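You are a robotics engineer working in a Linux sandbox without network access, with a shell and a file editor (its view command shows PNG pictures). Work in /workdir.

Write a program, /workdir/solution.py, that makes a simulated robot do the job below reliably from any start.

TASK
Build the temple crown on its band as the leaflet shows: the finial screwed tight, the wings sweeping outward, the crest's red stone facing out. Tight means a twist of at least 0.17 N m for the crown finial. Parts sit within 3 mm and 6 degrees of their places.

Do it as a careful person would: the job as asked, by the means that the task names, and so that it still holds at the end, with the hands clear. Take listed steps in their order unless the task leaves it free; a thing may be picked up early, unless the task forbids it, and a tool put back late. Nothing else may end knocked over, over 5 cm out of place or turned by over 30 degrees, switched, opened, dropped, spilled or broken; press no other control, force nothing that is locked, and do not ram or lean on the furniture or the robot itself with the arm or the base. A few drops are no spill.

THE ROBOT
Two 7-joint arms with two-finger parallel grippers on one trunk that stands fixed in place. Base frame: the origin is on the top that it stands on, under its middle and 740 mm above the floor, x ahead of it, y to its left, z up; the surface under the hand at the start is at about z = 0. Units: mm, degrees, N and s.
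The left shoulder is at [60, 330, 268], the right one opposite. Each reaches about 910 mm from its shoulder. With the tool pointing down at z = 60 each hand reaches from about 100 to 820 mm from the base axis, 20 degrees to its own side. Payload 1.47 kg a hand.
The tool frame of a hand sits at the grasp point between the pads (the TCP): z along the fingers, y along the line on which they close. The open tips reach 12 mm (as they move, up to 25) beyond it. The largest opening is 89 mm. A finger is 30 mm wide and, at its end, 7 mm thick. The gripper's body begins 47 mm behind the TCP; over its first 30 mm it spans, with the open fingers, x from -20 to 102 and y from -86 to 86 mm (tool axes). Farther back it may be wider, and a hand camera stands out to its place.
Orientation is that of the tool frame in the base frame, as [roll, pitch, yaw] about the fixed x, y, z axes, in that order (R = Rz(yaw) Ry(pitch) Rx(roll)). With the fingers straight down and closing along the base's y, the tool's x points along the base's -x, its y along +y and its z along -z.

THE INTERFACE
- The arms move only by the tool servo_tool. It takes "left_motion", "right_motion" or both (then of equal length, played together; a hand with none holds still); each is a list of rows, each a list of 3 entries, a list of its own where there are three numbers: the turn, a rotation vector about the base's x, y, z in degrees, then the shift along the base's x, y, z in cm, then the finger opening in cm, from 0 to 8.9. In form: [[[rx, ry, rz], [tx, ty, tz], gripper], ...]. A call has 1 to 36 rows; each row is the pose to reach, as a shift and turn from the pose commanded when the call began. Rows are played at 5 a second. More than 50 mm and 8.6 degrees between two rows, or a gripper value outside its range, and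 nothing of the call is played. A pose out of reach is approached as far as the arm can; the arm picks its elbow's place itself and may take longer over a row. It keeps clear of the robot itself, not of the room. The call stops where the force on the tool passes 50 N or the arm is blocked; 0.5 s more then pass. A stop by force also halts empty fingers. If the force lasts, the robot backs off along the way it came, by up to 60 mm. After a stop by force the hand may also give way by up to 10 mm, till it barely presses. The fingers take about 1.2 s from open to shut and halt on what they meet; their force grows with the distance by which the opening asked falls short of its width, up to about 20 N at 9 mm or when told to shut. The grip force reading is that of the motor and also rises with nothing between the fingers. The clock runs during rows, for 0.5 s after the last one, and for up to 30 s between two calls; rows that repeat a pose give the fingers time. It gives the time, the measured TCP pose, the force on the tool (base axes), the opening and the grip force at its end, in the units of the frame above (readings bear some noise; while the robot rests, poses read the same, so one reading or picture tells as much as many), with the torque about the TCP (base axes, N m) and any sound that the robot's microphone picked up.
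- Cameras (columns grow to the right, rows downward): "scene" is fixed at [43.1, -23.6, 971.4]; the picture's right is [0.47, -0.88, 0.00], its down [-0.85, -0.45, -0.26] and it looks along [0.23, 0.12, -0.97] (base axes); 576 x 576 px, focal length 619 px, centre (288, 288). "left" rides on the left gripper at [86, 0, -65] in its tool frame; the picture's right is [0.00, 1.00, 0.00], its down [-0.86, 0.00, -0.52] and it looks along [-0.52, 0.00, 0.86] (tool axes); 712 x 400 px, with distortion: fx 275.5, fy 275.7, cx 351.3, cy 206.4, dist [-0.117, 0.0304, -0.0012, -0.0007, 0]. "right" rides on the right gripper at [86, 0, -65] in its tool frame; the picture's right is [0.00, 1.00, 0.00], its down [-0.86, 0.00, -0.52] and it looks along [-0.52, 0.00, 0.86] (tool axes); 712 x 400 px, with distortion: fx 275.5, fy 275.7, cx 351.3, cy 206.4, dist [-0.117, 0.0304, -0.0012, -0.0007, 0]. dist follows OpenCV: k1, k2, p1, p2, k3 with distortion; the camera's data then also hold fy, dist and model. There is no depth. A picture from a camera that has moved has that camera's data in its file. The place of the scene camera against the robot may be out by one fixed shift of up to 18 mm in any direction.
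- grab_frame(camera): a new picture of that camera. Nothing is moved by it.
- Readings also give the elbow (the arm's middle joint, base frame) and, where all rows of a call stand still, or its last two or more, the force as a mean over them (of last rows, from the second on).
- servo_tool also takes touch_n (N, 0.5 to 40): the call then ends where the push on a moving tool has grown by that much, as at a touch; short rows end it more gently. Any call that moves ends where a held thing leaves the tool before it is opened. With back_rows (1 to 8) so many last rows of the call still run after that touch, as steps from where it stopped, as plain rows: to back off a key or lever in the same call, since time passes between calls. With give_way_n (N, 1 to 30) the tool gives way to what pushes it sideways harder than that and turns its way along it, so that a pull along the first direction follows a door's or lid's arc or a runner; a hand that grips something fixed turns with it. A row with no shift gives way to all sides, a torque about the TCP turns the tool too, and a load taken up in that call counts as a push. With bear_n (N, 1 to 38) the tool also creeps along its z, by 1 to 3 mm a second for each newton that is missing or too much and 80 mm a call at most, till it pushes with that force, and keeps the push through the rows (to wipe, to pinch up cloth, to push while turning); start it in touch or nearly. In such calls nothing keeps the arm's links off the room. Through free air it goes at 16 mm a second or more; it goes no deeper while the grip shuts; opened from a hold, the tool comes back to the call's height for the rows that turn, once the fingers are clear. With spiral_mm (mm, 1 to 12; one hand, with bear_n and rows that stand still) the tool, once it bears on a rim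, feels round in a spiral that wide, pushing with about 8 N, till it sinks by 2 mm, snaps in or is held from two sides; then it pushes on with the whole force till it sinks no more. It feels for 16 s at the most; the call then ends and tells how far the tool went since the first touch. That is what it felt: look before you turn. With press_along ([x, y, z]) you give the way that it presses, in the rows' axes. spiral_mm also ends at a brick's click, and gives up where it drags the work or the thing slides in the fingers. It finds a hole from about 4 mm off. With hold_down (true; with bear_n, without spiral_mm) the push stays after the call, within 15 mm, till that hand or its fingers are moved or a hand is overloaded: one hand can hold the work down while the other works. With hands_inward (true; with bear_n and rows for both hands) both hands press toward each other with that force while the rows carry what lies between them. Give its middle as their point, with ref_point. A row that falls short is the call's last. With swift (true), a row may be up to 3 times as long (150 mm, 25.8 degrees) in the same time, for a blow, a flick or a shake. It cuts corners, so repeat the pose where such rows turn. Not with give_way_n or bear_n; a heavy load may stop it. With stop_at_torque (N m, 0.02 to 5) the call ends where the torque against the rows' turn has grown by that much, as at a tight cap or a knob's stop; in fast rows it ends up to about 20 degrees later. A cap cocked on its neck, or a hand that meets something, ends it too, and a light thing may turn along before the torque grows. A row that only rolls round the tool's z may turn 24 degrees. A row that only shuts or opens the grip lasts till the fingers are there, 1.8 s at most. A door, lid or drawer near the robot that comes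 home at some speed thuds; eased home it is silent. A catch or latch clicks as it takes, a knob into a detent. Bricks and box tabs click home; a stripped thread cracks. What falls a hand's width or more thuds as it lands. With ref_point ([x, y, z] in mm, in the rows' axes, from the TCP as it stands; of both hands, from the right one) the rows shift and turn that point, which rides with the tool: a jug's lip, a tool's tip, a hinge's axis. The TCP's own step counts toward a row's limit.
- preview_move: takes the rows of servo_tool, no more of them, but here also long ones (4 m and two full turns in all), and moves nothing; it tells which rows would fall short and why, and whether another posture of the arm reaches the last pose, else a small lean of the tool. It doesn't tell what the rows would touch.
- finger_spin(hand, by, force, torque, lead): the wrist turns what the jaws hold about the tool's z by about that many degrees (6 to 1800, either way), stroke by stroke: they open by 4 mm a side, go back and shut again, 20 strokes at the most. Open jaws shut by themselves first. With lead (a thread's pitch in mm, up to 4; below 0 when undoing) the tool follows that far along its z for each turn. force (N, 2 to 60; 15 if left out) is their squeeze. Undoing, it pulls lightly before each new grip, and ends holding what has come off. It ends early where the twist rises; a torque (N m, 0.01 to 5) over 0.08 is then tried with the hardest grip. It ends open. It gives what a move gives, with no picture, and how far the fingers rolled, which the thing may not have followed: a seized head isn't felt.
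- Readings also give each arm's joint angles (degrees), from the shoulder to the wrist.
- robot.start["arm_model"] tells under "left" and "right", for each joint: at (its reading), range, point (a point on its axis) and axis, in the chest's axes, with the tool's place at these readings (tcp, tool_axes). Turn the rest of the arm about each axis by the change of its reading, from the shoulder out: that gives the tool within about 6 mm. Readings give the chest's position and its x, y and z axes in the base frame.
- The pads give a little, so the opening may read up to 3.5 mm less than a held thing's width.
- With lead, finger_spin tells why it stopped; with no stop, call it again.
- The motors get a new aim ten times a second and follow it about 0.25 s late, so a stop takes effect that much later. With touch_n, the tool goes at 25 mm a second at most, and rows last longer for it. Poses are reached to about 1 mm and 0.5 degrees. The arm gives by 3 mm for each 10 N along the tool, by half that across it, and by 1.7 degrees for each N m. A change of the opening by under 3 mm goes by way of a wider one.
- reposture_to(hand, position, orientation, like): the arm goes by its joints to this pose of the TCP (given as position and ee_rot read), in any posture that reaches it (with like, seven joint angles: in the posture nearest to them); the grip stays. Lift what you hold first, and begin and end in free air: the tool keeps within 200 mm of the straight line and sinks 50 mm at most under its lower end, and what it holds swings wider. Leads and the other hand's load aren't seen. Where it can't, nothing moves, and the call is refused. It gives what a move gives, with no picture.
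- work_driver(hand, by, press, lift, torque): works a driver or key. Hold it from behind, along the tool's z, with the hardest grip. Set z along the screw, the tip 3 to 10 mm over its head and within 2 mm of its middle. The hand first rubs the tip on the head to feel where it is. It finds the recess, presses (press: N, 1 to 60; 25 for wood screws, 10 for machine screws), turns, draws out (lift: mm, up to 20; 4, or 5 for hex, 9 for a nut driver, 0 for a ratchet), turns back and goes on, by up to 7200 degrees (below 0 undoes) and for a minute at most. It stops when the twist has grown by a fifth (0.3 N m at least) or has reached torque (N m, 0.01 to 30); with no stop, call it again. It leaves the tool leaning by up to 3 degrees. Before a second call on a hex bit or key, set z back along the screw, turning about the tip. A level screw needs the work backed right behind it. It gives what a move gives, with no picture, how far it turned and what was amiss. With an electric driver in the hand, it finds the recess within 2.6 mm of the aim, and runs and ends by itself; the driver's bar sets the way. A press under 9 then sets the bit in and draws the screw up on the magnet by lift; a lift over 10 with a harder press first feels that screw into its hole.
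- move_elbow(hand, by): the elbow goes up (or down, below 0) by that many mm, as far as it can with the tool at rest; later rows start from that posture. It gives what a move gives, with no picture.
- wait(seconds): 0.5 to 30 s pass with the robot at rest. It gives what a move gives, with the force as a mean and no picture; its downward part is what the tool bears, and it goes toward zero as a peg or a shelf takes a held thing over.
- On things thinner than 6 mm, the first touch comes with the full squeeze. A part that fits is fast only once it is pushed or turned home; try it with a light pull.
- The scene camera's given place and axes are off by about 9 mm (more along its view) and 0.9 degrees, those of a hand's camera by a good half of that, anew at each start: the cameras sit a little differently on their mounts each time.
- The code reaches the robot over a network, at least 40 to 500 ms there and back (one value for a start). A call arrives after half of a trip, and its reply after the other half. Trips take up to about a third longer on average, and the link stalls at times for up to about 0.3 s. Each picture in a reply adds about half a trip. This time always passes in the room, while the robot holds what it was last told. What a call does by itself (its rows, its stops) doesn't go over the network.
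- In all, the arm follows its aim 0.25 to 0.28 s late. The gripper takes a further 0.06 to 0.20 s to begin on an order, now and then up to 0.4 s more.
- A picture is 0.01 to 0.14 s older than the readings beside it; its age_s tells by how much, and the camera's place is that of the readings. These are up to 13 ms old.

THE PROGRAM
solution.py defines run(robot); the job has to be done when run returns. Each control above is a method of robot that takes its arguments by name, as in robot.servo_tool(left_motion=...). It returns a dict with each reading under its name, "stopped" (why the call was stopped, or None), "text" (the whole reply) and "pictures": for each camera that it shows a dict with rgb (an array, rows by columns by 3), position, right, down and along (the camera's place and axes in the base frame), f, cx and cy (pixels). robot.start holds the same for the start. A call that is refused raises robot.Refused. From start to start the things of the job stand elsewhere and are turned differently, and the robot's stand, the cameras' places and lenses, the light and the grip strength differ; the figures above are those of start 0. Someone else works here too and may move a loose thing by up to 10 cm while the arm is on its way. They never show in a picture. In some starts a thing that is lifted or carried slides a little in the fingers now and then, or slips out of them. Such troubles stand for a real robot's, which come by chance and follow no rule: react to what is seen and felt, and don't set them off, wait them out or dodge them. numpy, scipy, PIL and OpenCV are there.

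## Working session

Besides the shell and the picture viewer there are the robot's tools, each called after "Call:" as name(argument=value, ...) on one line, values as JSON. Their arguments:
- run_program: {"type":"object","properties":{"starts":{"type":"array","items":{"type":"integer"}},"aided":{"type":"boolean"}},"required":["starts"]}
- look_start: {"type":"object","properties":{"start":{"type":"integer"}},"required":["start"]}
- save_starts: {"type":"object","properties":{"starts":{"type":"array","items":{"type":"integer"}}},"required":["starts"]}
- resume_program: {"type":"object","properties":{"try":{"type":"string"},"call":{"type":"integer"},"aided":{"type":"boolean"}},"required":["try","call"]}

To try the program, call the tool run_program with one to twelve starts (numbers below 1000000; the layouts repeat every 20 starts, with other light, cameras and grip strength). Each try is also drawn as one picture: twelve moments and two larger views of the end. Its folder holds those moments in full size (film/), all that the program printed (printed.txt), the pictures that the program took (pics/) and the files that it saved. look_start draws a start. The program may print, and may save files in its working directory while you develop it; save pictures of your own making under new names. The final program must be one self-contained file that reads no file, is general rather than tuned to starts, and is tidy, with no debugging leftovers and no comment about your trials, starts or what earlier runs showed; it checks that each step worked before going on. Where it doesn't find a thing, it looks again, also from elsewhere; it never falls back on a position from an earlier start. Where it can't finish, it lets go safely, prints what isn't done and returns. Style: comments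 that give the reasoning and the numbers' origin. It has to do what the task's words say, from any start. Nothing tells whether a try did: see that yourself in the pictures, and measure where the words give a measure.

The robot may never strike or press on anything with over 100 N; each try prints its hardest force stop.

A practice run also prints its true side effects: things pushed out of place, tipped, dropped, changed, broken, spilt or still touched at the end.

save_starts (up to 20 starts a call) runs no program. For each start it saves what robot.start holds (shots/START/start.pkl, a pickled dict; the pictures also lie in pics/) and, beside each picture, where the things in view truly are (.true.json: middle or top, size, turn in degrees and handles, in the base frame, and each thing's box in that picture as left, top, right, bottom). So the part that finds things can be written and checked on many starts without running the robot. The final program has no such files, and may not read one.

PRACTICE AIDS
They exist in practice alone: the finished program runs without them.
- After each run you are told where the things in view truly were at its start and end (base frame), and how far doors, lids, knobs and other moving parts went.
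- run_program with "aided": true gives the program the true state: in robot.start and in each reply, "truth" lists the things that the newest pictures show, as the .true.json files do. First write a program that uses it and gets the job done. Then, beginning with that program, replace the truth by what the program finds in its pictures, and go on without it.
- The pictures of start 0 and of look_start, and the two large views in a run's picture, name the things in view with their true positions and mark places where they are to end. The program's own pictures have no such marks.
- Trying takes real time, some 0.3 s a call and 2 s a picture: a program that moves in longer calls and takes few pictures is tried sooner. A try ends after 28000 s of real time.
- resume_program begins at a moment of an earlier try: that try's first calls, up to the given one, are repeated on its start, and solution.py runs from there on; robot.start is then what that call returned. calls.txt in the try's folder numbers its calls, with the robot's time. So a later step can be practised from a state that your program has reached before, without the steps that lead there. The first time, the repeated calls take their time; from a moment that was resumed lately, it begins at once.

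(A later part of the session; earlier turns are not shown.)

```bash
cd /workdir; cut -c1-250 runs/016_start16/log.txt | grep -v '  found' | head -150
```

```text
 60   132   13 band [381.9 -89.   85. ] tilt 0 yaw 80 sup 0.82 | err [-0.1  0.   0. ] true tilt 0 yaw 80.0 board [319.8 -50.   -0. ] 0.90 [array([-0.8, -1.7, 13. , -0. , -0.3,  0.1]), array([ 4.3,  3.9,  0.7,  0.4, -0.1, -0.5])]
 68   162   14 find_parts views [0, 1, 2, 3, 4, 5, 6, 7, 8, 9, 10, 11, 12, 13, 14, 15, 16, 17]
 68   162   14   at seat None
 70   162   48 PLAN large tier right 17.7 w58 grip [-2.3  0.  29. ] z [0.64, -0.0, -0.77] x [0.77, 0.0, 0.64] tool [165.2 -75.2  41. ] heading 150 [  44.   -1.   -0.  159.   53.   50. -152.]
 73   202   49   hover large tier [163.5 -74.1  27.7] tilt 1 yaw 0 sup 0.86 | err [ 0.5 -0.1 -0.3] true tilt 0 yaw -96.0
 90   224   49   picked w 57.0 view 18
 94   231   49   held view 19 foot moved [-0.  0.  0.] turn [-0.  -0.3 -0. ] large tier [382.5 -88.9 198.7] tilt 0 yaw 81 sup 0.88 | err [-0.5  0.1 -0.3] true tilt 1 yaw -166.0
 95   231   49   refit True [19] band [382.1 -89.   85. ] tilt 0 yaw 81 sup 0.95 | err [ 0.1 -0.   0. ] true tilt 0 yaw 80.0
 99   241   49     servo_tool right {'touch_n': 8} [381.7 -91.3  94.5] w 57.0 F [0.0, 0.3, -0.6] | stopped in row 18 (right hand): the force on the tool changed by as much as was asked; the commanded pose now lies on the row's line, as far along as t
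 99   241   49   inserted off [ 0.2  0.5 -0.1] F [ 0.   0.3 -0.6] [  34.   -5.   -7.  154.   83.   31. -127.]
114   271   50   refit True [20, 21, 22] band [382.1 -89.   85. ] tilt 0 yaw 80 sup 0.63 | err [ 0.1 -0.   0. ] true tilt 0 yaw 80.0
114   271   50   at seat ('large tier [382.2 -88.3  81.8] tilt 0 yaw 80 sup 0.66 | err [ 0.2 -0.3 -0.2] true tilt 0 yaw -165.0', 'off', array([0.7, 0.1, 0.3]))
116   278   52     preview left hand would fall short: row 27, 28, 29, 30 (row 27: the arm would meet the robot's body; short by 2.0 mm and 27.0 degrees; another posture of the arm reaches the last pose)
117   278   52     preview right hand would fall short: row 14, 15, 16, 17, 18 (row 14: the arm would meet the robot's body; short by 3.0 mm and 16.0 degrees; another posture of the arm reaches the last pose)
118   278   52     preview left hand would fall short: row 27, 28, 29, 30 (row 27: the arm would meet the robot's body; short by 2.0 mm and 29.0 degrees; another posture of the arm reaches the last pose)
119   278   52     preview right hand would fall short: row 14, 15, 16, 17, 18 (row 14: the arm would meet the robot's body; short by 3.0 mm and 22.0 degrees; another posture of the arm reaches the last pose)
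121   278   53     preview left hand would fall short: row 28, 29, 30 (row 28: joint 7 at its end (1 is at the shoulder); short by 4.0 mm and 33.0 degrees; another posture of the arm reaches the last pose)
123   278   53 PLAN medium tier right 20.1 w46 grip [ 3.7  0.  29. ] z [0.26, -0.0, -0.97] x [0.97, 0.0, 0.26] tool [277.6  41.9  41.4] heading 15 [ 63.  10.  -3. 144. -30.  19.  74.]
127   292   53   hover medium tier [274.3  40.7  26.2] tilt 1 yaw -0 sup 0.81 | err [ 0.3 -0.3  0.2] true tilt 0 yaw -99.0
144   315   53   picked w 45.0 view 23
148   320   53   held view 24 foot moved [0.1 0.2 0.1] turn [ 0.1  0.4 -0.1] medium tier [381.9 -88.9 195.8] tilt 0 yaw 80 sup 0.86 | err [-0.1  0.1  0.8] true tilt 0 yaw -34.0
149   320   53   refit True [24] band [381.9 -89.1  85. ] tilt 0 yaw 81 sup 0.87 | err [-0.1 -0.1  0. ] true tilt 0 yaw 80.0
156   333   53     servo_tool right {'touch_n': 8} [382.6 -84.6 126.9] w 45.0 F [-0.4, 0.1, 0.9] | stopped in row 12 (right hand): the force on the tool changed by as much as was asked; the commanded pose now lies on the row's line, as far along as t
156   333   53   inserted off [0.2 0.5 0.3] F [-0.4  0.1  0.9] [ 21.  -9.  13. 148.  24.  33. -65.]
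171   362   54   refit True [25, 26, 27] band [381.9 -88.9  85. ] tilt 0 yaw 80 sup 0.74 | err [-0.1  0.1  0. ] true tilt 0 yaw 80.0
171   362   54   at seat ('medium tier [381.7 -89.  110.8] tilt 0 yaw 80 sup 0.76 | err [-0.3 -0.  -0.2] true tilt 0 yaw -34.0', 'off', array([-0.1,  0.2,  0.3]))
173   370   55     preview right hand would fall short: row 14, 15, 16, 17 (row 14: joint 7 at its end (1 is at the shoulder); short by 7.0 mm and 35.0 degrees; another posture of the arm reaches the last pose)
175   370   55 PLAN small tier left 21.4 w33 grip [ 0.  0. 27.] z [0.0, -0.0, -1.0] x [1.0, 0.0, 0.0] tool [425.9 201.1  39.2] heading -0 [ 19.   7.   0. 145.   1.  29.  19.]
178   378   55   hover small tier [425.7 201.   23.9] tilt 1 yaw 0 sup 0.84 | err [-0.3 -0.  -0.1] true tilt 0 yaw -7.0
193   398   56   picked w 32.4 view 28
197   404   56   held view 29 foot moved [0.2 0.  0.2] turn [-0.   0.4  0. ] small tier [382.4 -88.8 194.4] tilt 0 yaw 80 sup 0.86 | err [ 0.4 -0.8  0.4] true tilt 1 yaw 74.0
198   404   56   refit True [29] band [382.  -89.2  85. ] tilt 0 yaw 81 sup 0.87 | err [-0.  -0.2  0. ] true tilt 0 yaw 80.0
202   412   56   inserted off [ 0.1 -0.9  0. ] F [-1.2  0.5  3.2] [ 44.  16.   9. 110.  -3.  54. 135.]
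216   443   57   refit True [30, 31, 32] band [382. -89.  85.] tilt 0 yaw 80 sup 0.77 | err [-0. -0.  0.] true tilt 0 yaw 80.0
216   443   57   at seat ('small tier [382.1 -89.7 136.1] tilt 1 yaw 80 sup 0.78 | err [0.1 0.3 0.1] true tilt 0 yaw 75.0', 'off', array([-0.7, -0.1,  0.6]))
220   451   58 PLAN finial right 22.7 w24 grip [ 0.   0.  27.4] z [0.0, -0.0, -1.0] x [1.0, 0.0, 0.0] tool [243.5 188.2  39.7] heading -45 [ 70.  30.   0. 110.   1.  40. 115.]
224   463   58   hover finial [244.1 187.8  33.4] tilt 1 yaw 0 sup 0.68 | err [ 0.1 -0.2  0.4] true tilt 0 yaw -157.0
240   484   58   picked w 25.1 view 33
245   493   59   held view 34 foot moved [-0.4  0.  -0.1] turn [ 0.  -0.6  0. ] finial [382.1 -90.  204.4] tilt 0 yaw 80 sup 0.51 | err [0.1 1.  0.4] true tilt 1 yaw -31.0
246   493   59   refit True [34] band [382.  -88.9  85. ] tilt 0 yaw 81 sup 0.87 | err [0.  0.1 0. ] true tilt 0 yaw 80.0
249   498   59     servo_tool right {'touch_n': 4} [382.2 -88.8 185.1] w 25.1 F [0.0, 0.5, 0.1] | stopped in row 4 (right hand): the force on the tool changed by as much as was asked; the commanded pose now lies on the row's line, as far along as the
250   506   59     servo_tool right {'bear_n': 8, 'spiral_mm': 3, 'press_along': [0, 0, -1]} [381.8 -88.7 178.4] w 25.1 F [0.9, 0.5, -1.0] | the right tool went since the first touch: [-0.2, 0.4, -2.0] / stopped in row 2 (right hand): it sank and bea
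250   506   59   inserted off [ 0.2  0.7 -2.4] F [ 0.9  0.5 -1. ] [-91.  16. 130. 136. -15.  54. -33.]
265   535   59   refit True [35, 36, 37] band [382.  -89.1  85. ] tilt 0 yaw 80 sup 0.81 | err [-0.  -0.1  0. ] true tilt 0 yaw 80.0
265   535   59   at seat ('finial [382.1 -89.  174.4] tilt 0 yaw 80 sup 0.74 | err [ 0.1 -0.   0.4] true tilt 0 yaw -33.0', 'off', array([ 0.1, -0.1,  6.4]))
271   551   60   refit True [38] band [382.1 -89.   85. ] tilt 0 yaw 80 sup 0.86 | err [ 0.1 -0.   0. ] true tilt 0 yaw 80.0
277   622   60     finger_spin right {'hand': 'right', 'by': 1800, 'force': 15, 'torque': 0.25, 'lead': 1.5} [381.9 -88.8 177.7] w 38.3 F [0.3, 0.0, -0.4] | fingers rolled: 1050.0 / strokes: 7
278   683   60     finger_spin right {'hand': 'right', 'by': 1800, 'force': 15, 'torque': 0.25, 'lead': 1.5} [381.7 -88.3 175.4] w 38.3 F [-0.1, 0.0, -0.6] | fingers rolled: 890.0 / strokes: 6
279   728   60     finger_spin right {'hand': 'right', 'by': 1800, 'force': 15, 'torque': 0.25, 'lead': 1.5} [382.1 -89.  174.1] w 36.4 F [-0.6, 0.3, -0.1] | fingers rolled: 255.0 / strokes: 5 / stopped: the twist at the wrist rose to the torque aske
294   756   61   refit True [39, 40, 41] band [382.1 -88.9  85. ] tilt 0 yaw 80 sup 0.79 | err [0.1 0.1 0. ] true tilt 0 yaw 80.0
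294   756   61   at seat ('finial [382.  -88.7 167.8] tilt 0 yaw 80 sup 0.70 | err [ 0.   0.3 -0.2] true tilt 0 yaw -47.0', 'off', array([ 0.2,  0. , -0.2]))
297   764   63     preview left hand would fall short: row 14, 15, 16, 17 (row 14: the arm would meet the robot's body; short by 10.0 mm and 53.0 degrees; another posture of the arm reaches the last pose)
298   764   63     preview left hand would fall short: row 14, 15, 16, 17 (row 14: the arm would meet the robot's body; short by 10.0 mm and 54.0 degrees; another posture of the arm reaches the last pose)
299   764   63     preview left hand would fall short: row 14, 15, 16, 17 (row 14: the arm would meet the robot's body; short by 11.0 mm and 56.0 degrees; another posture of the arm reaches the last pose)
300   764   63     preview left hand would fall short: row 14, 15, 16, 17 (row 14: the arm would meet the robot's body; short by 10.0 mm and 52.0 degrees; another posture of the arm reaches the last pose)
301   764   64     preview left hand would fall short: row 14, 15, 16, 17 (row 14: the arm would meet the robot's body; short by 10.0 mm and 55.0 degrees; another posture of the arm reaches the last pose)
302   764   64     preview left hand would fall short: row 14, 15, 16, 17 (row 14: the arm would meet the robot's body; short by 10.0 mm and 53.0 degrees; another posture of the arm reaches the last pose)
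303   764   64     preview left hand would fall short: row 14, 15, 16, 17 (row 14: the arm would meet the robot's body; short by 10.0 mm and 53.0 degrees; another posture of the arm reaches the last pose)
305   764   64 PLAN fan left 21.8 w82 grip [-0.   3.1 56.8] z [0.0, -0.64, -0.77] x [0.0, -0.77, 0.64] tool [ 352.1 -250.1   69.9] heading 0 [ 80.  41.  -9.  93. -49.  45. 109.]
309   780   64   hover fan [ 355.3 -250.1   59.9] tilt 0 yaw 90 sup 0.88 | err [ 0.3 -0.1 -0.1] true tilt 0 yaw -90.0
321   798   64   picked w 81.2 view 42
326   804   64   held view 43 foot moved [-0.5  0.  -0.4] turn [-0.1 -0.5  0.1] fan [343.1 -82.3 132.5] tilt 0 yaw 80 sup 0.95 | err [ 0.1 -0.3 -0.5] true tilt 0 yaw -100.0
327   804   65   refit True [43] band [381.8 -88.8  85. ] tilt 0 yaw 81 sup 0.81 | err [-0.2  0.2  0. ] true tilt 0 yaw 80.0
332   813   65     servo_tool left {'touch_n': 8} [339.6 -82.  103.9] w 81.2 F [0.3, 0.3, 0.6] | stopped in row 2 (left hand): the force on the tool changed by as much as was asked; the commanded pose now lies on the row's line, as far along as the t
332   813   65   inserted off [ 0.2 -0.4 -0. ] F [0.3 0.3 0.6] [-80. -12. 142. 136. -70.  27. 117.]
346   840   65   refit True [44, 45, 46] band [382.  -88.8  85. ] tilt 0 yaw 80 sup 0.59 | err [-0.   0.2  0. ] true tilt 0 yaw 80.0
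346   840   65   at seat None
346   840   65 TROUBLE in check_seat the fan is not to be seen on the band
346   840   65 PRINT fan: the fan is not to be seen on the band
376   901   67   refit True [47, 48, 49, 50, 51, 52] band [381.9 -88.8  85. ] tilt 0 yaw 80 sup 0.57 | err [-0.1  0.2  0. ] true tilt 0 yaw 80.0
400   960   68 find_parts views [47, 48, 49, 50, 51, 52, 53, 54, 55, 56, 57]
400   960   69   at seat None
400   960  196 TROUBLE in step the fan is not to be seen
400   960  196 PRINT fan: the fan is not to be seen
428  1041  197   refit True [58, 59, 60, 61, 62, 63] band [381.9 -88.6  85. ] tilt 0 yaw 80 sup 0.61 | err [-0.1  0.4  0. ] true tilt 0 yaw 80.0
452  1102  199 find_parts views [58, 59, 60, 61, 62, 63, 64, 65, 66, 67, 68]
452  1102  199   at seat ('fan [343.1 -82.1  94.1] tilt 0 yaw 81 sup 0.44 | err [-1.9  0.9  0.1] true tilt 3 yaw -100.0', 'off', array([-0. , -0.7,  0.1]))
454  1102  203 PLAN wing left 22.9 w4 grip [ 8.5  0.  54.3] z [-0.17, -0.0, -0.98] x [0.98, 0.0, -0.17] tool [ 274.8 -208.2   67.9] heading -90 [ 70.  39.  -1.  87.  -3.  64. -18.]
458  1116  203   hover wing [ 274.8 -205.4   45.6] tilt 1 yaw -90 sup 0.73 | err [-0.2 -0.4 -0.4] true tilt 0 yaw -90.0
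469  1133  203   picked w 3.7 view 69
475  1147  204   held view 70 foot moved [0.1 0.  0.2] turn [-0.   0.2  0. ] wing [335.7  59.8 261.1] tilt 0 yaw 0 sup 0.70 | err [ 0.7 -0.2  0.1] true tilt 1 yaw 0.0
482  1161  205   refit True [71] band [382.  -89.1  85. ] tilt 0 yaw 81 sup 0.71 | err [-0.  -0.1  0. ] true tilt 0 yaw 80.0
491  1173  205     servo_tool left {'touch_n': 8} [390.7 -33.7 101.9] w 3.7 F [0.9, -0.5, -0.2] | stopped in row 2 (left hand): the force on the tool changed by as much as was asked; the commanded pose now lies on the row's line, as far along as the 
491  1173  205   inserted off [-0.   0.2  0.8] F [ 0.9 -0.5 -0.2] [-104.  -13.  149.  128.   24.   37.  107.]
507  1206  206   refit True [72, 73, 74] band [382.  -88.8  85. ] tilt 0 yaw 80 sup 0.63 | err [0.  0.2 0. ] true tilt 0 yaw 80.0
507  1206  206   at seat ('wing [390.2 -36.9  78.8] tilt 1 yaw 80 sup 0.86 | err [-0.8  0.1 -1.2] true tilt 0 yaw 81.0', 'off', array([-0.1,  1.3, -0.3]))
511  1215  208 PLAN wing left 20.8 w4 grip [20.   0.  68.6] z [0.0, -0.0, -1.0] x [1.0, 0.0, 0.0] tool [ 275.1 -319.7   82.2] heading -89 [ 72.  53.  -0.  61.  -0.  66. -17.]
515  1228  209   hover wing [ 274.7 -304.8   45.8] tilt 0 yaw -89 sup 0.68 | err [-0.3  0.2 -0.2] true tilt 0 yaw -90.0
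524  1242  209   picked w 3.5 view 75
525  1244  210     servo_tool left {} [ 273.6 -317.8  247.6] w 3.5 F [-0.9, -0.6, 0.1] | left hand out of reach, approached as far as the arm can: row 4 (row 4: the arm is stretched; short by 26.0 mm and 0.0 degrees)
526  1246  210 TROUBLE in travel the left arm fell short of its goal
527  1247  210     servo_tool left {} [ 272.8 -316.2  254.3] w 3.5 F [-0.1, 0.3, 0.6] | left hand out of reach, approached as far as the arm can: row 1 (row 1: joint 3 at its end (1 is at the shoulder); short by 19.0 mm and 0.0 degrees)
528  1248  210 TROUBLE in travel the left arm fell short of its goal
529  1250  211     servo_tool left {} [ 272.  -314.9  257.8] w 3.5 F [0.8, 0.4, -0.5] | left hand out of reach, approached as far as the arm can: row 1 (row 1: the arm is stretched; short by 16.0 mm and 0.0 degrees)
530  1251  211 TROUBLE in travel the left arm fell short of its goal
530  1251  211 PRINT wing: the left arm fell short of its goal
531  1253  211     servo_tool left {} [ 272.  -313.3  264.8] w 3.5 F [-0.3, -0.4, -0.2] | left hand out of reach, approached as far as the arm can: row 1 (row 1: joint 3 at its end (1 is at the shoulder); short by 9.0 mm and 0.0 degrees)
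532  1254  211 TROUBLE in travel the left arm fell short of its goal
532  1254  211 PRINT wing: the left arm fell short of its goal
538  1268  213   held view 76 foot moved [0.4 0.  0.4] turn [ 0.   0.4 -0. ] wing [336.   59.5 262.2] tilt 1 yaw 0 sup 0.68 | err [ 0.  -0.5  0.2] true tilt 1 yaw 0.0
541  1277  214     preview left hand would fall short: row 14 (row 14: the arm is stretched; short by 15.0 mm and 3.0 degrees; another posture of the arm reaches the last pose)
551  1293  214   inserted off [ 0.5 -0.4  0.4] F [-0.6  0.2  3.5] [-88. -36. 152.  96.  19.  53. -33.]
583  1359  216   refit True [78, 79, 80, 81, 82, 83] band [382.  -88.6  85. ] tilt 0 yaw 80 sup 0.65 | err [0.  0.4 0. ] true tilt 0 yaw 80.0
607  1418  218 find_parts views [78, 79, 80, 81, 82, 83, 84, 85, 86, 87, 88]
607  1418  218   at seat None
609  1418  223 PLAN wing left 22.9 w4 grip [ 8.5  0.  54.3] z [-0.17, -0.0, -0.98] x [0.98, 0.0, -0.17] tool [ 275.4 -208.4   67.3] heading -89 [ 70.  39.  -1.  88.  -3.  63. -18.]
613  1434  223   hover wing [ 275.6 -205.6   44.9] tilt 0 yaw -89 sup 0.67 | err [ 0.6 -0.6 -1.1] true tilt 0 yaw -90.0
623  1449  223   picked w 3.4 view 89
629  1463  224   held view 90 foot moved [-0.1 -0.   0. ] turn [ 0.  -0.1  0. ] wing [335.1  60.3 262.4] tilt 0 yaw -0 sup 0.72 | err [ 0.1  0.3 -0.6] true tilt 0 yaw 0.0
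636  1478  225   refit True [91] band [382.1 -88.7  85. ] tilt 0 yaw 80 sup 0.69 | err [0.1 0.3 0. ] true tilt 0 yaw 80.0
639  1484  225   inserted off [ 0.4 -0.  -0.3] F [-1.4  0.4  4.6] [-98. -35. 151.  93.  11.  62. -49.]
654  1511  225   refit True [92, 93, 94] band [382.1 -88.7  85. ] tilt 0 yaw 80 sup 0.57 | err [0.1 0.3 0. ] true tilt 0 yaw 80.0
654  1511  225   at seat ('wing [ 373.4 -140.8   79.3] tilt 1 yaw -101 sup 0.89 | err [ 0.4  0.2 -0.7] true tilt 0 yaw -100.0', 'off', array([-0.3,  0.2,  0.4]))
658  1519  227 PLAN crest left 17.9 w4 grip [-14.3  -0.   65.6] z [0.5, 0.0, -0.87] x [-0.87, 0.0, -0.5] tool [ 194.6 -235.4   77.9] heading 90 [ 60.  24.  18. 128.  21.  -1. 144.]
663  1534  228   hover crest [ 194.6 -250.1   46.5] tilt 1 yaw -90 sup 0.83 | err [-0.4 -0.1 -1.5] true tilt 0 yaw -90.0
676  1552  228   picked w 3.8 view 95
683  1572  229   held view 96 foot moved [ 0.1 -0.  -0.2] turn [0.  0.2 0. ] crest [329.8  59.8 264.4] tilt 0 yaw 0 sup 0.76 | err [-0.2 -0.2 -1.6] true tilt 1 yaw 0.0
690  1587  229   refit True [97] band [382.1 -88.2  85. ] tilt 0 yaw 80 sup 0.71 | err [0.1 0.8 0. ] true tilt 0 yaw 80.0
696  1595  229   inserted off [ 0.5 -0.1 -0.6] F [-0.6  0.6  3.9] [-102.  -50.  150.   70.    1.   86.  -47.]
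711  1622  230   refit True [98, 99, 100] band [381.9 -88.7  85. ] tilt 0 yaw 80 sup 0.50 | err [-0.1  0.3  0. ] true tilt 0 yaw 80.0
711  1622  230   at seat ('crest [421.9 -95.2  80.5] tilt 0 yaw 80 sup 0.90 | err [-0.1 -0.2 -1.5] true tilt 0 yaw 80.0', 'off', array([ 0.5, -0.6, -0.5]))
715  1632  230 PRINT The crown is built.
715  1632  230 END
```

View /workdir/runs/016_start16/film.png

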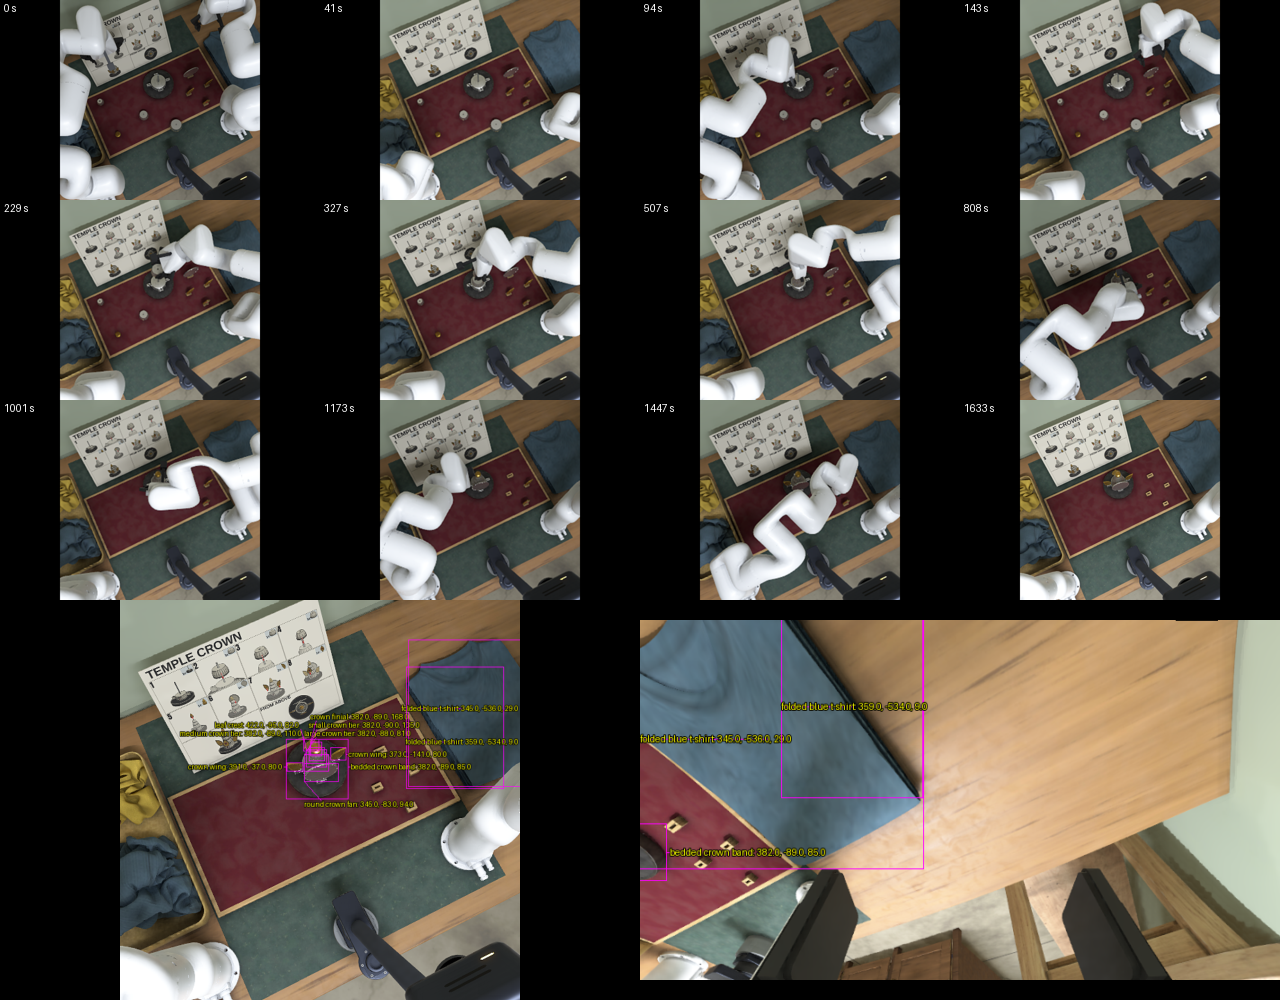

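```bash
cd /workdir; cut -c1-230 runs/016_start1/log.txt | grep -v 'preview\|refit True\|servo_tool.*touch_n.*force on the tool' | head -120
```

```text
 63   129   14 band [245.  -36.9  85. ] tilt 0 yaw -80 sup 0.83 | err [-0.   0.1  0. ] true tilt 0 yaw -80.0 board [320.  -49.9  -0. ] 0.85 [array([ 0.5, -2.2, -7.3,  0. ,  0.1, -0.3]), array([-1.8, -1.9, -6.5,  0.1,  0.4,  0. ])]
 71   159   15 find_parts views [0, 1, 2, 3, 4, 5, 6, 7, 8, 9, 10, 11, 12, 13, 14, 15, 16, 17]
 71   159   15   at seat None
 71   159   48   found large tier [164.2 199.   27.7] tilt 0 yaw 0 sup 0.78 | err [ 0.2  0.  -0.3] true tilt 0 yaw -70.0
 71   159   48   found medium tier [451.  -14.1  25.6] tilt 0 yaw 0 sup 0.83 | err [ 0.  -0.1 -0.4] true tilt 0 yaw -57.0
 71   159   48   found small tier [ 191.9 -179.1   23.7] tilt 1 yaw -0 sup 0.80 | err [-0.1 -0.1 -0.3] true tilt 0 yaw -120.0
 71   159   48   found finial [430.3 226.   33.7] tilt 1 yaw 0 sup 0.63 | err [0.3 0.  0.7] true tilt 0 yaw -70.0
 71   159   48   found fan [ 355.1 -250.    60.1] tilt 0 yaw -90 sup 0.76 | err [ 0.1 -0.   0.1] true tilt 0 yaw -90.0
 71   159   48   found wing [ 275.  -205.1   45.5] tilt 0 yaw -89 sup 0.82 | err [ 0.  -0.1 -0.5] true tilt 0 yaw -90.0
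 71   159   48   found wing [ 275.2 -304.9   45.4] tilt 1 yaw -89 sup 0.77 | err [ 0.2  0.1 -0.6] true tilt 0 yaw -90.0
 71   159   48   found crest [ 195.1 -249.9   47.1] tilt 0 yaw -90 sup 0.78 | err [ 0.1  0.1 -0.9] true tilt 0 yaw -90.0
 73   159   50 PLAN large tier right 17.3 w58 grip [-5.   0.  28.4] z [0.77, -0.0, -0.64] x [0.64, 0.0, 0.77] tool [167.8 195.4  40.5] heading 135 [  59.   28.    6.  122.   81.   44. -140.]
 77   200   50   hover large tier [164.1 199.3  27.8] tilt 0 yaw 0 sup 0.75 | err [ 0.1  0.3 -0.2] true tilt 0 yaw -70.0
 87   213   50   picked w 57.0 view 18
 89   216   50     servo_tool right {} [209.1  82.6 234.7] w 0.1 F [1.0, -0.9, 0.4] | heard: thud / stopped in row 10 (right hand): the held thing left the tool; the commanded pose is now the measured one
 89   216   50 TROUBLE in travel the right arm was stopped on its way: stopped in row 10 (right hand): the held thing left the tool; the commanded pose is now the measured one
 89   216   50 PRINT large tier: the right arm was stopped on its way: stopped in row 10 (right hand): the held thing left the tool; the commanded pose is now the measured one
136   320   53 find_parts views [19, 20, 21, 22, 23, 24, 25, 26, 27, 28, 29]
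136   320   53   at seat None
136   320   57   found medium tier [450.6 -13.9  25.9] tilt 1 yaw 0 sup 0.85 | err [-0.4  0.1 -0.1] true tilt 0 yaw -57.0
136   320   57   found small tier [ 191.8 -178.8   23.6] tilt 2 yaw 0 sup 0.79 | err [-0.2  0.2 -0.4] true tilt 0 yaw -120.0
136   320   57   found finial [429.8 225.8  33.8] tilt 2 yaw -0 sup 0.66 | err [-0.2 -0.2  0.8] true tilt 0 yaw -70.0
136   320   57   found fan [ 355.  -249.9   59.9] tilt 0 yaw -90 sup 0.79 | err [-0.   0.1 -0.1] true tilt 0 yaw -90.0
136   320   57   found wing [ 274.9 -205.1   45.4] tilt 0 yaw -89 sup 0.78 | err [-0.1 -0.1 -0.6] true tilt 0 yaw -90.0
136   320   57   found wing [ 274.8 -305.    45.4] tilt 0 yaw -90 sup 0.84 | err [-0.2  0.  -0.6] true tilt 0 yaw -90.0
136   320   57   found crest [ 194.9 -249.8   46.6] tilt 0 yaw -90 sup 0.79 | err [-0.1  0.2 -1.4] true tilt 0 yaw -90.0
136   320   57   found large tier [160.7 195.9  27.8] tilt 1 yaw 0 sup 0.75 | err [-0.3 -0.1 -0.2] true tilt 0 yaw -83.0
138   320   58 PLAN large tier right 17.4 w58 grip [-5.   0.  28.4] z [0.77, -0.0, -0.64] x [0.64, 0.0, 0.77] tool [164.3 192.3  40.6] heading 135 [  59.   28.    6.  123.   81.   45. -140.]
142   336   59   hover large tier [160.6 196.   27.9] tilt 0 yaw 0 sup 0.77 | err [-0.4 -0.  -0.1] true tilt 0 yaw -83.0
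156   352   59   picked w 57.9 view 30
160   357   59   held view 31 foot moved [-0.2  0.  -0.3] turn [ 0.  -1.6  0. ] large tier [246.  -37.1 198.7] tilt 1 yaw 145 sup 0.80 | err [ 0.  -0.1  0.7] true tilt 1 yaw -73.0
161   357   59   refit False [31] band [245.1 -37.   85. ] tilt 0 yaw -80 sup 0.81 | err [ 0.1 -0.   0. ] true tilt 0 yaw -80.0
187   407   64 band [245. -37.  85.] tilt 0 yaw -80 sup 0.80 | err [-0.  0.  0.] true tilt 0 yaw -80.0 board [320.  -50.1  -0. ] 0.88 [array([ 0.5, -2.2, -7.3,  0. ,  0.1, -0.3]), array([-1.7, -2. , -6.4,  0.1,  0.4, -0. ])]
193   425   64   held view 40 foot moved [-0.3  0.1  0.7] turn [ 0.1 -4.   0.1] large tier [243.7 -35.3 197.5] tilt 4 yaw 145 sup 0.80 | err [ 0.7 -0.3  0.5] true tilt 2 yaw -66.0
198   435   64   inserted off [ 0.2 -0.6  0.5] F [-0.3 -0.2  0.9] [  53.   12.  -25.  138.   54.   76. -154.]
210   460   65   at seat ('large tier [245.2 -36.8  81.6] tilt 0 yaw -80 sup 0.68 | err [ 0.2  0.2 -0.4] true tilt 0 yaw -66.0', 'off', array([-0. , -0. ,  0.1]))
214   470   67 PLAN medium tier right 21.4 w46 grip [ 0.   0.  25.7] z [0.0, -0.0, -1.0] x [1.0, 0.0, 0.0] tool [450.7 -14.   38.1] heading 135 [ 39.  23.   0. 121.   1.  36. -97.]
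217   479   67   hover medium tier [451.1 -13.7  26. ] tilt 0 yaw -0 sup 0.86 | err [ 0.1  0.3 -0. ] true tilt 0 yaw -57.0
226   492   67   picked w 45.9 view 44
233   501   67   held view 45 foot moved [0.1 0.1 0.4] turn [-0.1 -0.5  0. ] medium tier [244.  -37.2 195.8] tilt 1 yaw -35 sup 0.78 | err [ 1.  -0.2  0.8] true tilt 1 yaw 136.0
243   514   68   inserted off [-0.  -0.7  0.9] F [0.1 0.2 0.6] [ 51. -14.   8. 151.   2.  44.  92.]
255   534   68   at seat ('medium tier [244.6 -36.7 110.6] tilt 0 yaw -80 sup 0.79 | err [-0.4  0.3 -0.4] true tilt 0 yaw 136.0', 'off', array([-0.1, -0.4,  0.1]))
259   543   70 PLAN small tier left 19.6 w33 grip [ 0.  0. 27.] z [0.0, -0.0, -1.0] x [1.0, 0.0, 0.0] tool [ 192.3 -178.9   39. ] heading 45 [ 75.  27.   0. 115.   2.  39. 118.]
264   557   71   hover small tier [ 191.8 -179.    23.5] tilt 1 yaw 0 sup 0.82 | err [-0.2  0.  -0.5] true tilt 0 yaw -120.0
276   572   71   picked w 33.1 view 49
280   580   71   held view 50 foot moved [0.2 0.  0.3] turn [-0.1  0.1  0. ] small tier [243.8 -36.7 195.2] tilt 0 yaw -80 sup 0.74 | err [-0.2  0.3  0.2] true tilt 2 yaw 114.0
284   586   71   inserted off [ 0.2 -0.6  0.1] F [-0.3 -0.1  0.1] [ 37.  -6.  26. 136.   3.  49. -20.]
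296   608   72   at seat ('small tier [245.2 -37.6 135.8] tilt 0 yaw -80 sup 0.70 | err [ 0.2  0.4 -0.2] true tilt 0 yaw 114.0', 'off', array([0.6, 0.1, 0.3]))
300   615   73 PLAN finial left 21.7 w24 grip [-5.3  0.  30.7] z [-0.26, -0.0, -0.97] x [0.97, 0.0, -0.26] tool [432.2 230.2  43.6] heading -120 [ 21.   5.  -1. 148. -36.  28. -69.]
304   625   73   hover finial [429.2 225.8  33.8] tilt 2 yaw -0 sup 0.76 | err [-0.8 -0.2  0.8] true tilt 0 yaw -70.0
313   638   73   picked w 24.2 view 54
317   643   73   held view 55 foot moved [-0.6  0.2  5. ] turn [-0.1 20.6  0. ] finial [243.3 -28.6 199.1] tilt 21 yaw -81 sup 0.55 | err [-1.7  8.4 -4.9] true tilt 2 yaw -30.0
325   652   74   inserted off [ 0.2 -0.3  0.3] F [0.1 0.6 0.8] [ 68.  22.  -0.  96.  -7.  98. -11.]
326   653   74     servo_tool left {} [246.6 -46.7 188.3] w 33.1 F [0.3, -0.4, -0.9] | heard: thud
337   675   74   at seat None
337   675   74 TROUBLE in check_seat the finial is not to be seen on the band
337   675   74 PRINT finial: the finial is not to be seen on the band
385   779   78 find_parts views [59, 60, 61, 62, 63, 64, 65, 66, 67, 68, 69]
385   779   78   at seat None
385   779  108   found fan [ 355.  -250.1   60.1] tilt 0 yaw -90 sup 0.79 | err [ 0.  -0.1  0.1] true tilt 0 yaw -90.0
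385   779  108   found wing [ 274.6 -204.8   45.3] tilt 1 yaw -90 sup 0.83 | err [-0.4  0.2 -0.7] true tilt 0 yaw -90.0
385   779  108   found wing [ 274.7 -305.    45.8] tilt 0 yaw -89 sup 0.76 | err [-0.3  0.  -0.2] true tilt 0 yaw -90.0
385   779  108   found crest [ 195.  -249.8   46.9] tilt 0 yaw -90 sup 0.80 | err [-0.   0.2 -1.1] true tilt 0 yaw -90.0
385   779  108   found finial [ 297.4 -176.3   24.3] tilt 89 yaw 42 sup 0.43 | err [0.4 1.7 2.3] true tilt 101 yaw 37.0
385   779  108 PLAN none finial
385   779  131 PLAN none finial
385   779  131 TROUBLE in detour no hand can get the finial to its place
385   779  131 PRINT finial: no hand can get the finial to its place
428   902  135 find_parts views [70, 71, 72, 73, 74, 75, 76, 77, 78, 79, 80]
428   902  135   at seat None
428   902  160   found fan [ 355.  -249.9   60.2] tilt 0 yaw -90 sup 0.78 | err [-0.   0.1  0.2] true tilt 0 yaw -90.0
428   902  160   found wing [ 274.5 -204.7   45.2] tilt 0 yaw -90 sup 0.81 | err [-0.5  0.3 -0.8] true tilt 0 yaw -90.0
428   902  160   found wing [ 274.8 -305.1   45.6] tilt 0 yaw -89 sup 0.85 | err [-0.2 -0.1 -0.4] true tilt 0 yaw -90.0
428   902  160   found crest [ 194.9 -249.7   47. ] tilt 0 yaw -90 sup 0.79 | err [-0.1  0.3 -1. ] true tilt 0 yaw -90.0
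428   902  160 TROUBLE in step the finial is not to be seen
428   902  160 PRINT finial: the finial is not to be seen
471  1020  163 find_parts views [81, 82, 83, 84, 85, 86, 87, 88, 89, 90, 91]
471  1020  163   at seat None
471  1020  191   found fan [ 354.8 -250.    60. ] tilt 1 yaw -90 sup 0.79 | err [-0.2 -0.   0. ] true tilt 0 yaw -90.0
471  1020  191   found wing [ 274.5 -204.9   45. ] tilt 1 yaw -90 sup 0.77 | err [-0.5  0.1 -1. ] true tilt 0 yaw -90.0
471  1020  191   found wing [ 275.  -305.2   45.8] tilt 0 yaw -89 sup 0.75 | err [-0.  -0.2 -0.2] true tilt 0 yaw -90.0
471  1020  191   found crest [ 194.9 -249.8   47. ] tilt 0 yaw -90 sup 0.72 | err [-0.1  0.2 -1. ] true tilt 0 yaw -90.0
471  1020  191 TROUBLE in step the finial is not to be seen
471  1020  191 PRINT finial: the finial is not to be seen
516  1143  194 find_parts views [92, 93, 94, 95, 96, 97, 98, 99, 100, 101, 102]
516  1143  194   at seat None
516  1143  220   found fan [ 355.  -250.1   60. ] tilt 1 yaw -90 sup 0.76 | err [ 0.  -0.1  0. ] true tilt 0 yaw -90.0
516  1143  220   found wing [ 274.6 -204.8   44.9] tilt 1 yaw -90 sup 0.74 | err [-0.4  0.2 -1.1] true tilt 0 yaw -90.0
516  1143  220   found wing [ 275.1 -305.2   45.5] tilt 0 yaw -89 sup 0.76 | err [ 0.1 -0.2 -0.5] true tilt 0 yaw -90.0
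516  1143  220   found crest [ 195.1 -249.8   46.8] tilt 0 yaw -90 sup 0.75 | err [ 0.1  0.2 -1.2] true tilt 0 yaw -90.0
516  1143  220 TROUBLE in step the finial is not to be seen
516  1143  220 PRINT finial: the finial is not to be seen
559  1263  224 find_parts views [103, 104, 105, 106, 107, 108, 109, 110, 111, 112, 113]
559  1263  224   at seat None
559  1263  251   found fan [ 355.1 -250.    59.9] tilt 1 yaw -90 sup 0.80 | err [ 0.1  0.  -0.1] true tilt 0 yaw -90.0
559  1263  251   found wing [ 274.7 -204.9   45.3] tilt 1 yaw -90 sup 0.81 | err [-0.3  0.1 -0.7] true tilt 0 yaw -90.0
559  1263  251   found wing [ 274.9 -305.1   45.6] tilt 0 yaw -90 sup 0.84 | err [-0.1 -0.1 -0.4] true tilt 0 yaw -90.0
559  1263  251   found crest [ 195.1 -249.8   46.8] tilt 0 yaw -90 sup 0.77 | err [ 0.1  0.2 -1.2] true tilt 0 yaw -90.0
559  1263  251   found finial [ 296.9 -176.2   24. ] tilt 88 yaw 55 sup 0.43 | err [-0.1  1.8  2. ] true tilt 101 yaw 37.0
559  1263  251 PLAN none finial
559  1263  274 PLAN none finial
559  1263  274 TROUBLE in detour no hand can get the finial to its place
559  1263  274 PRINT finial: no hand can get the finial to its place
561  1295  274 PRINT Not done: finial, fan, wing, wing, crest
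561  1295  274 END
```

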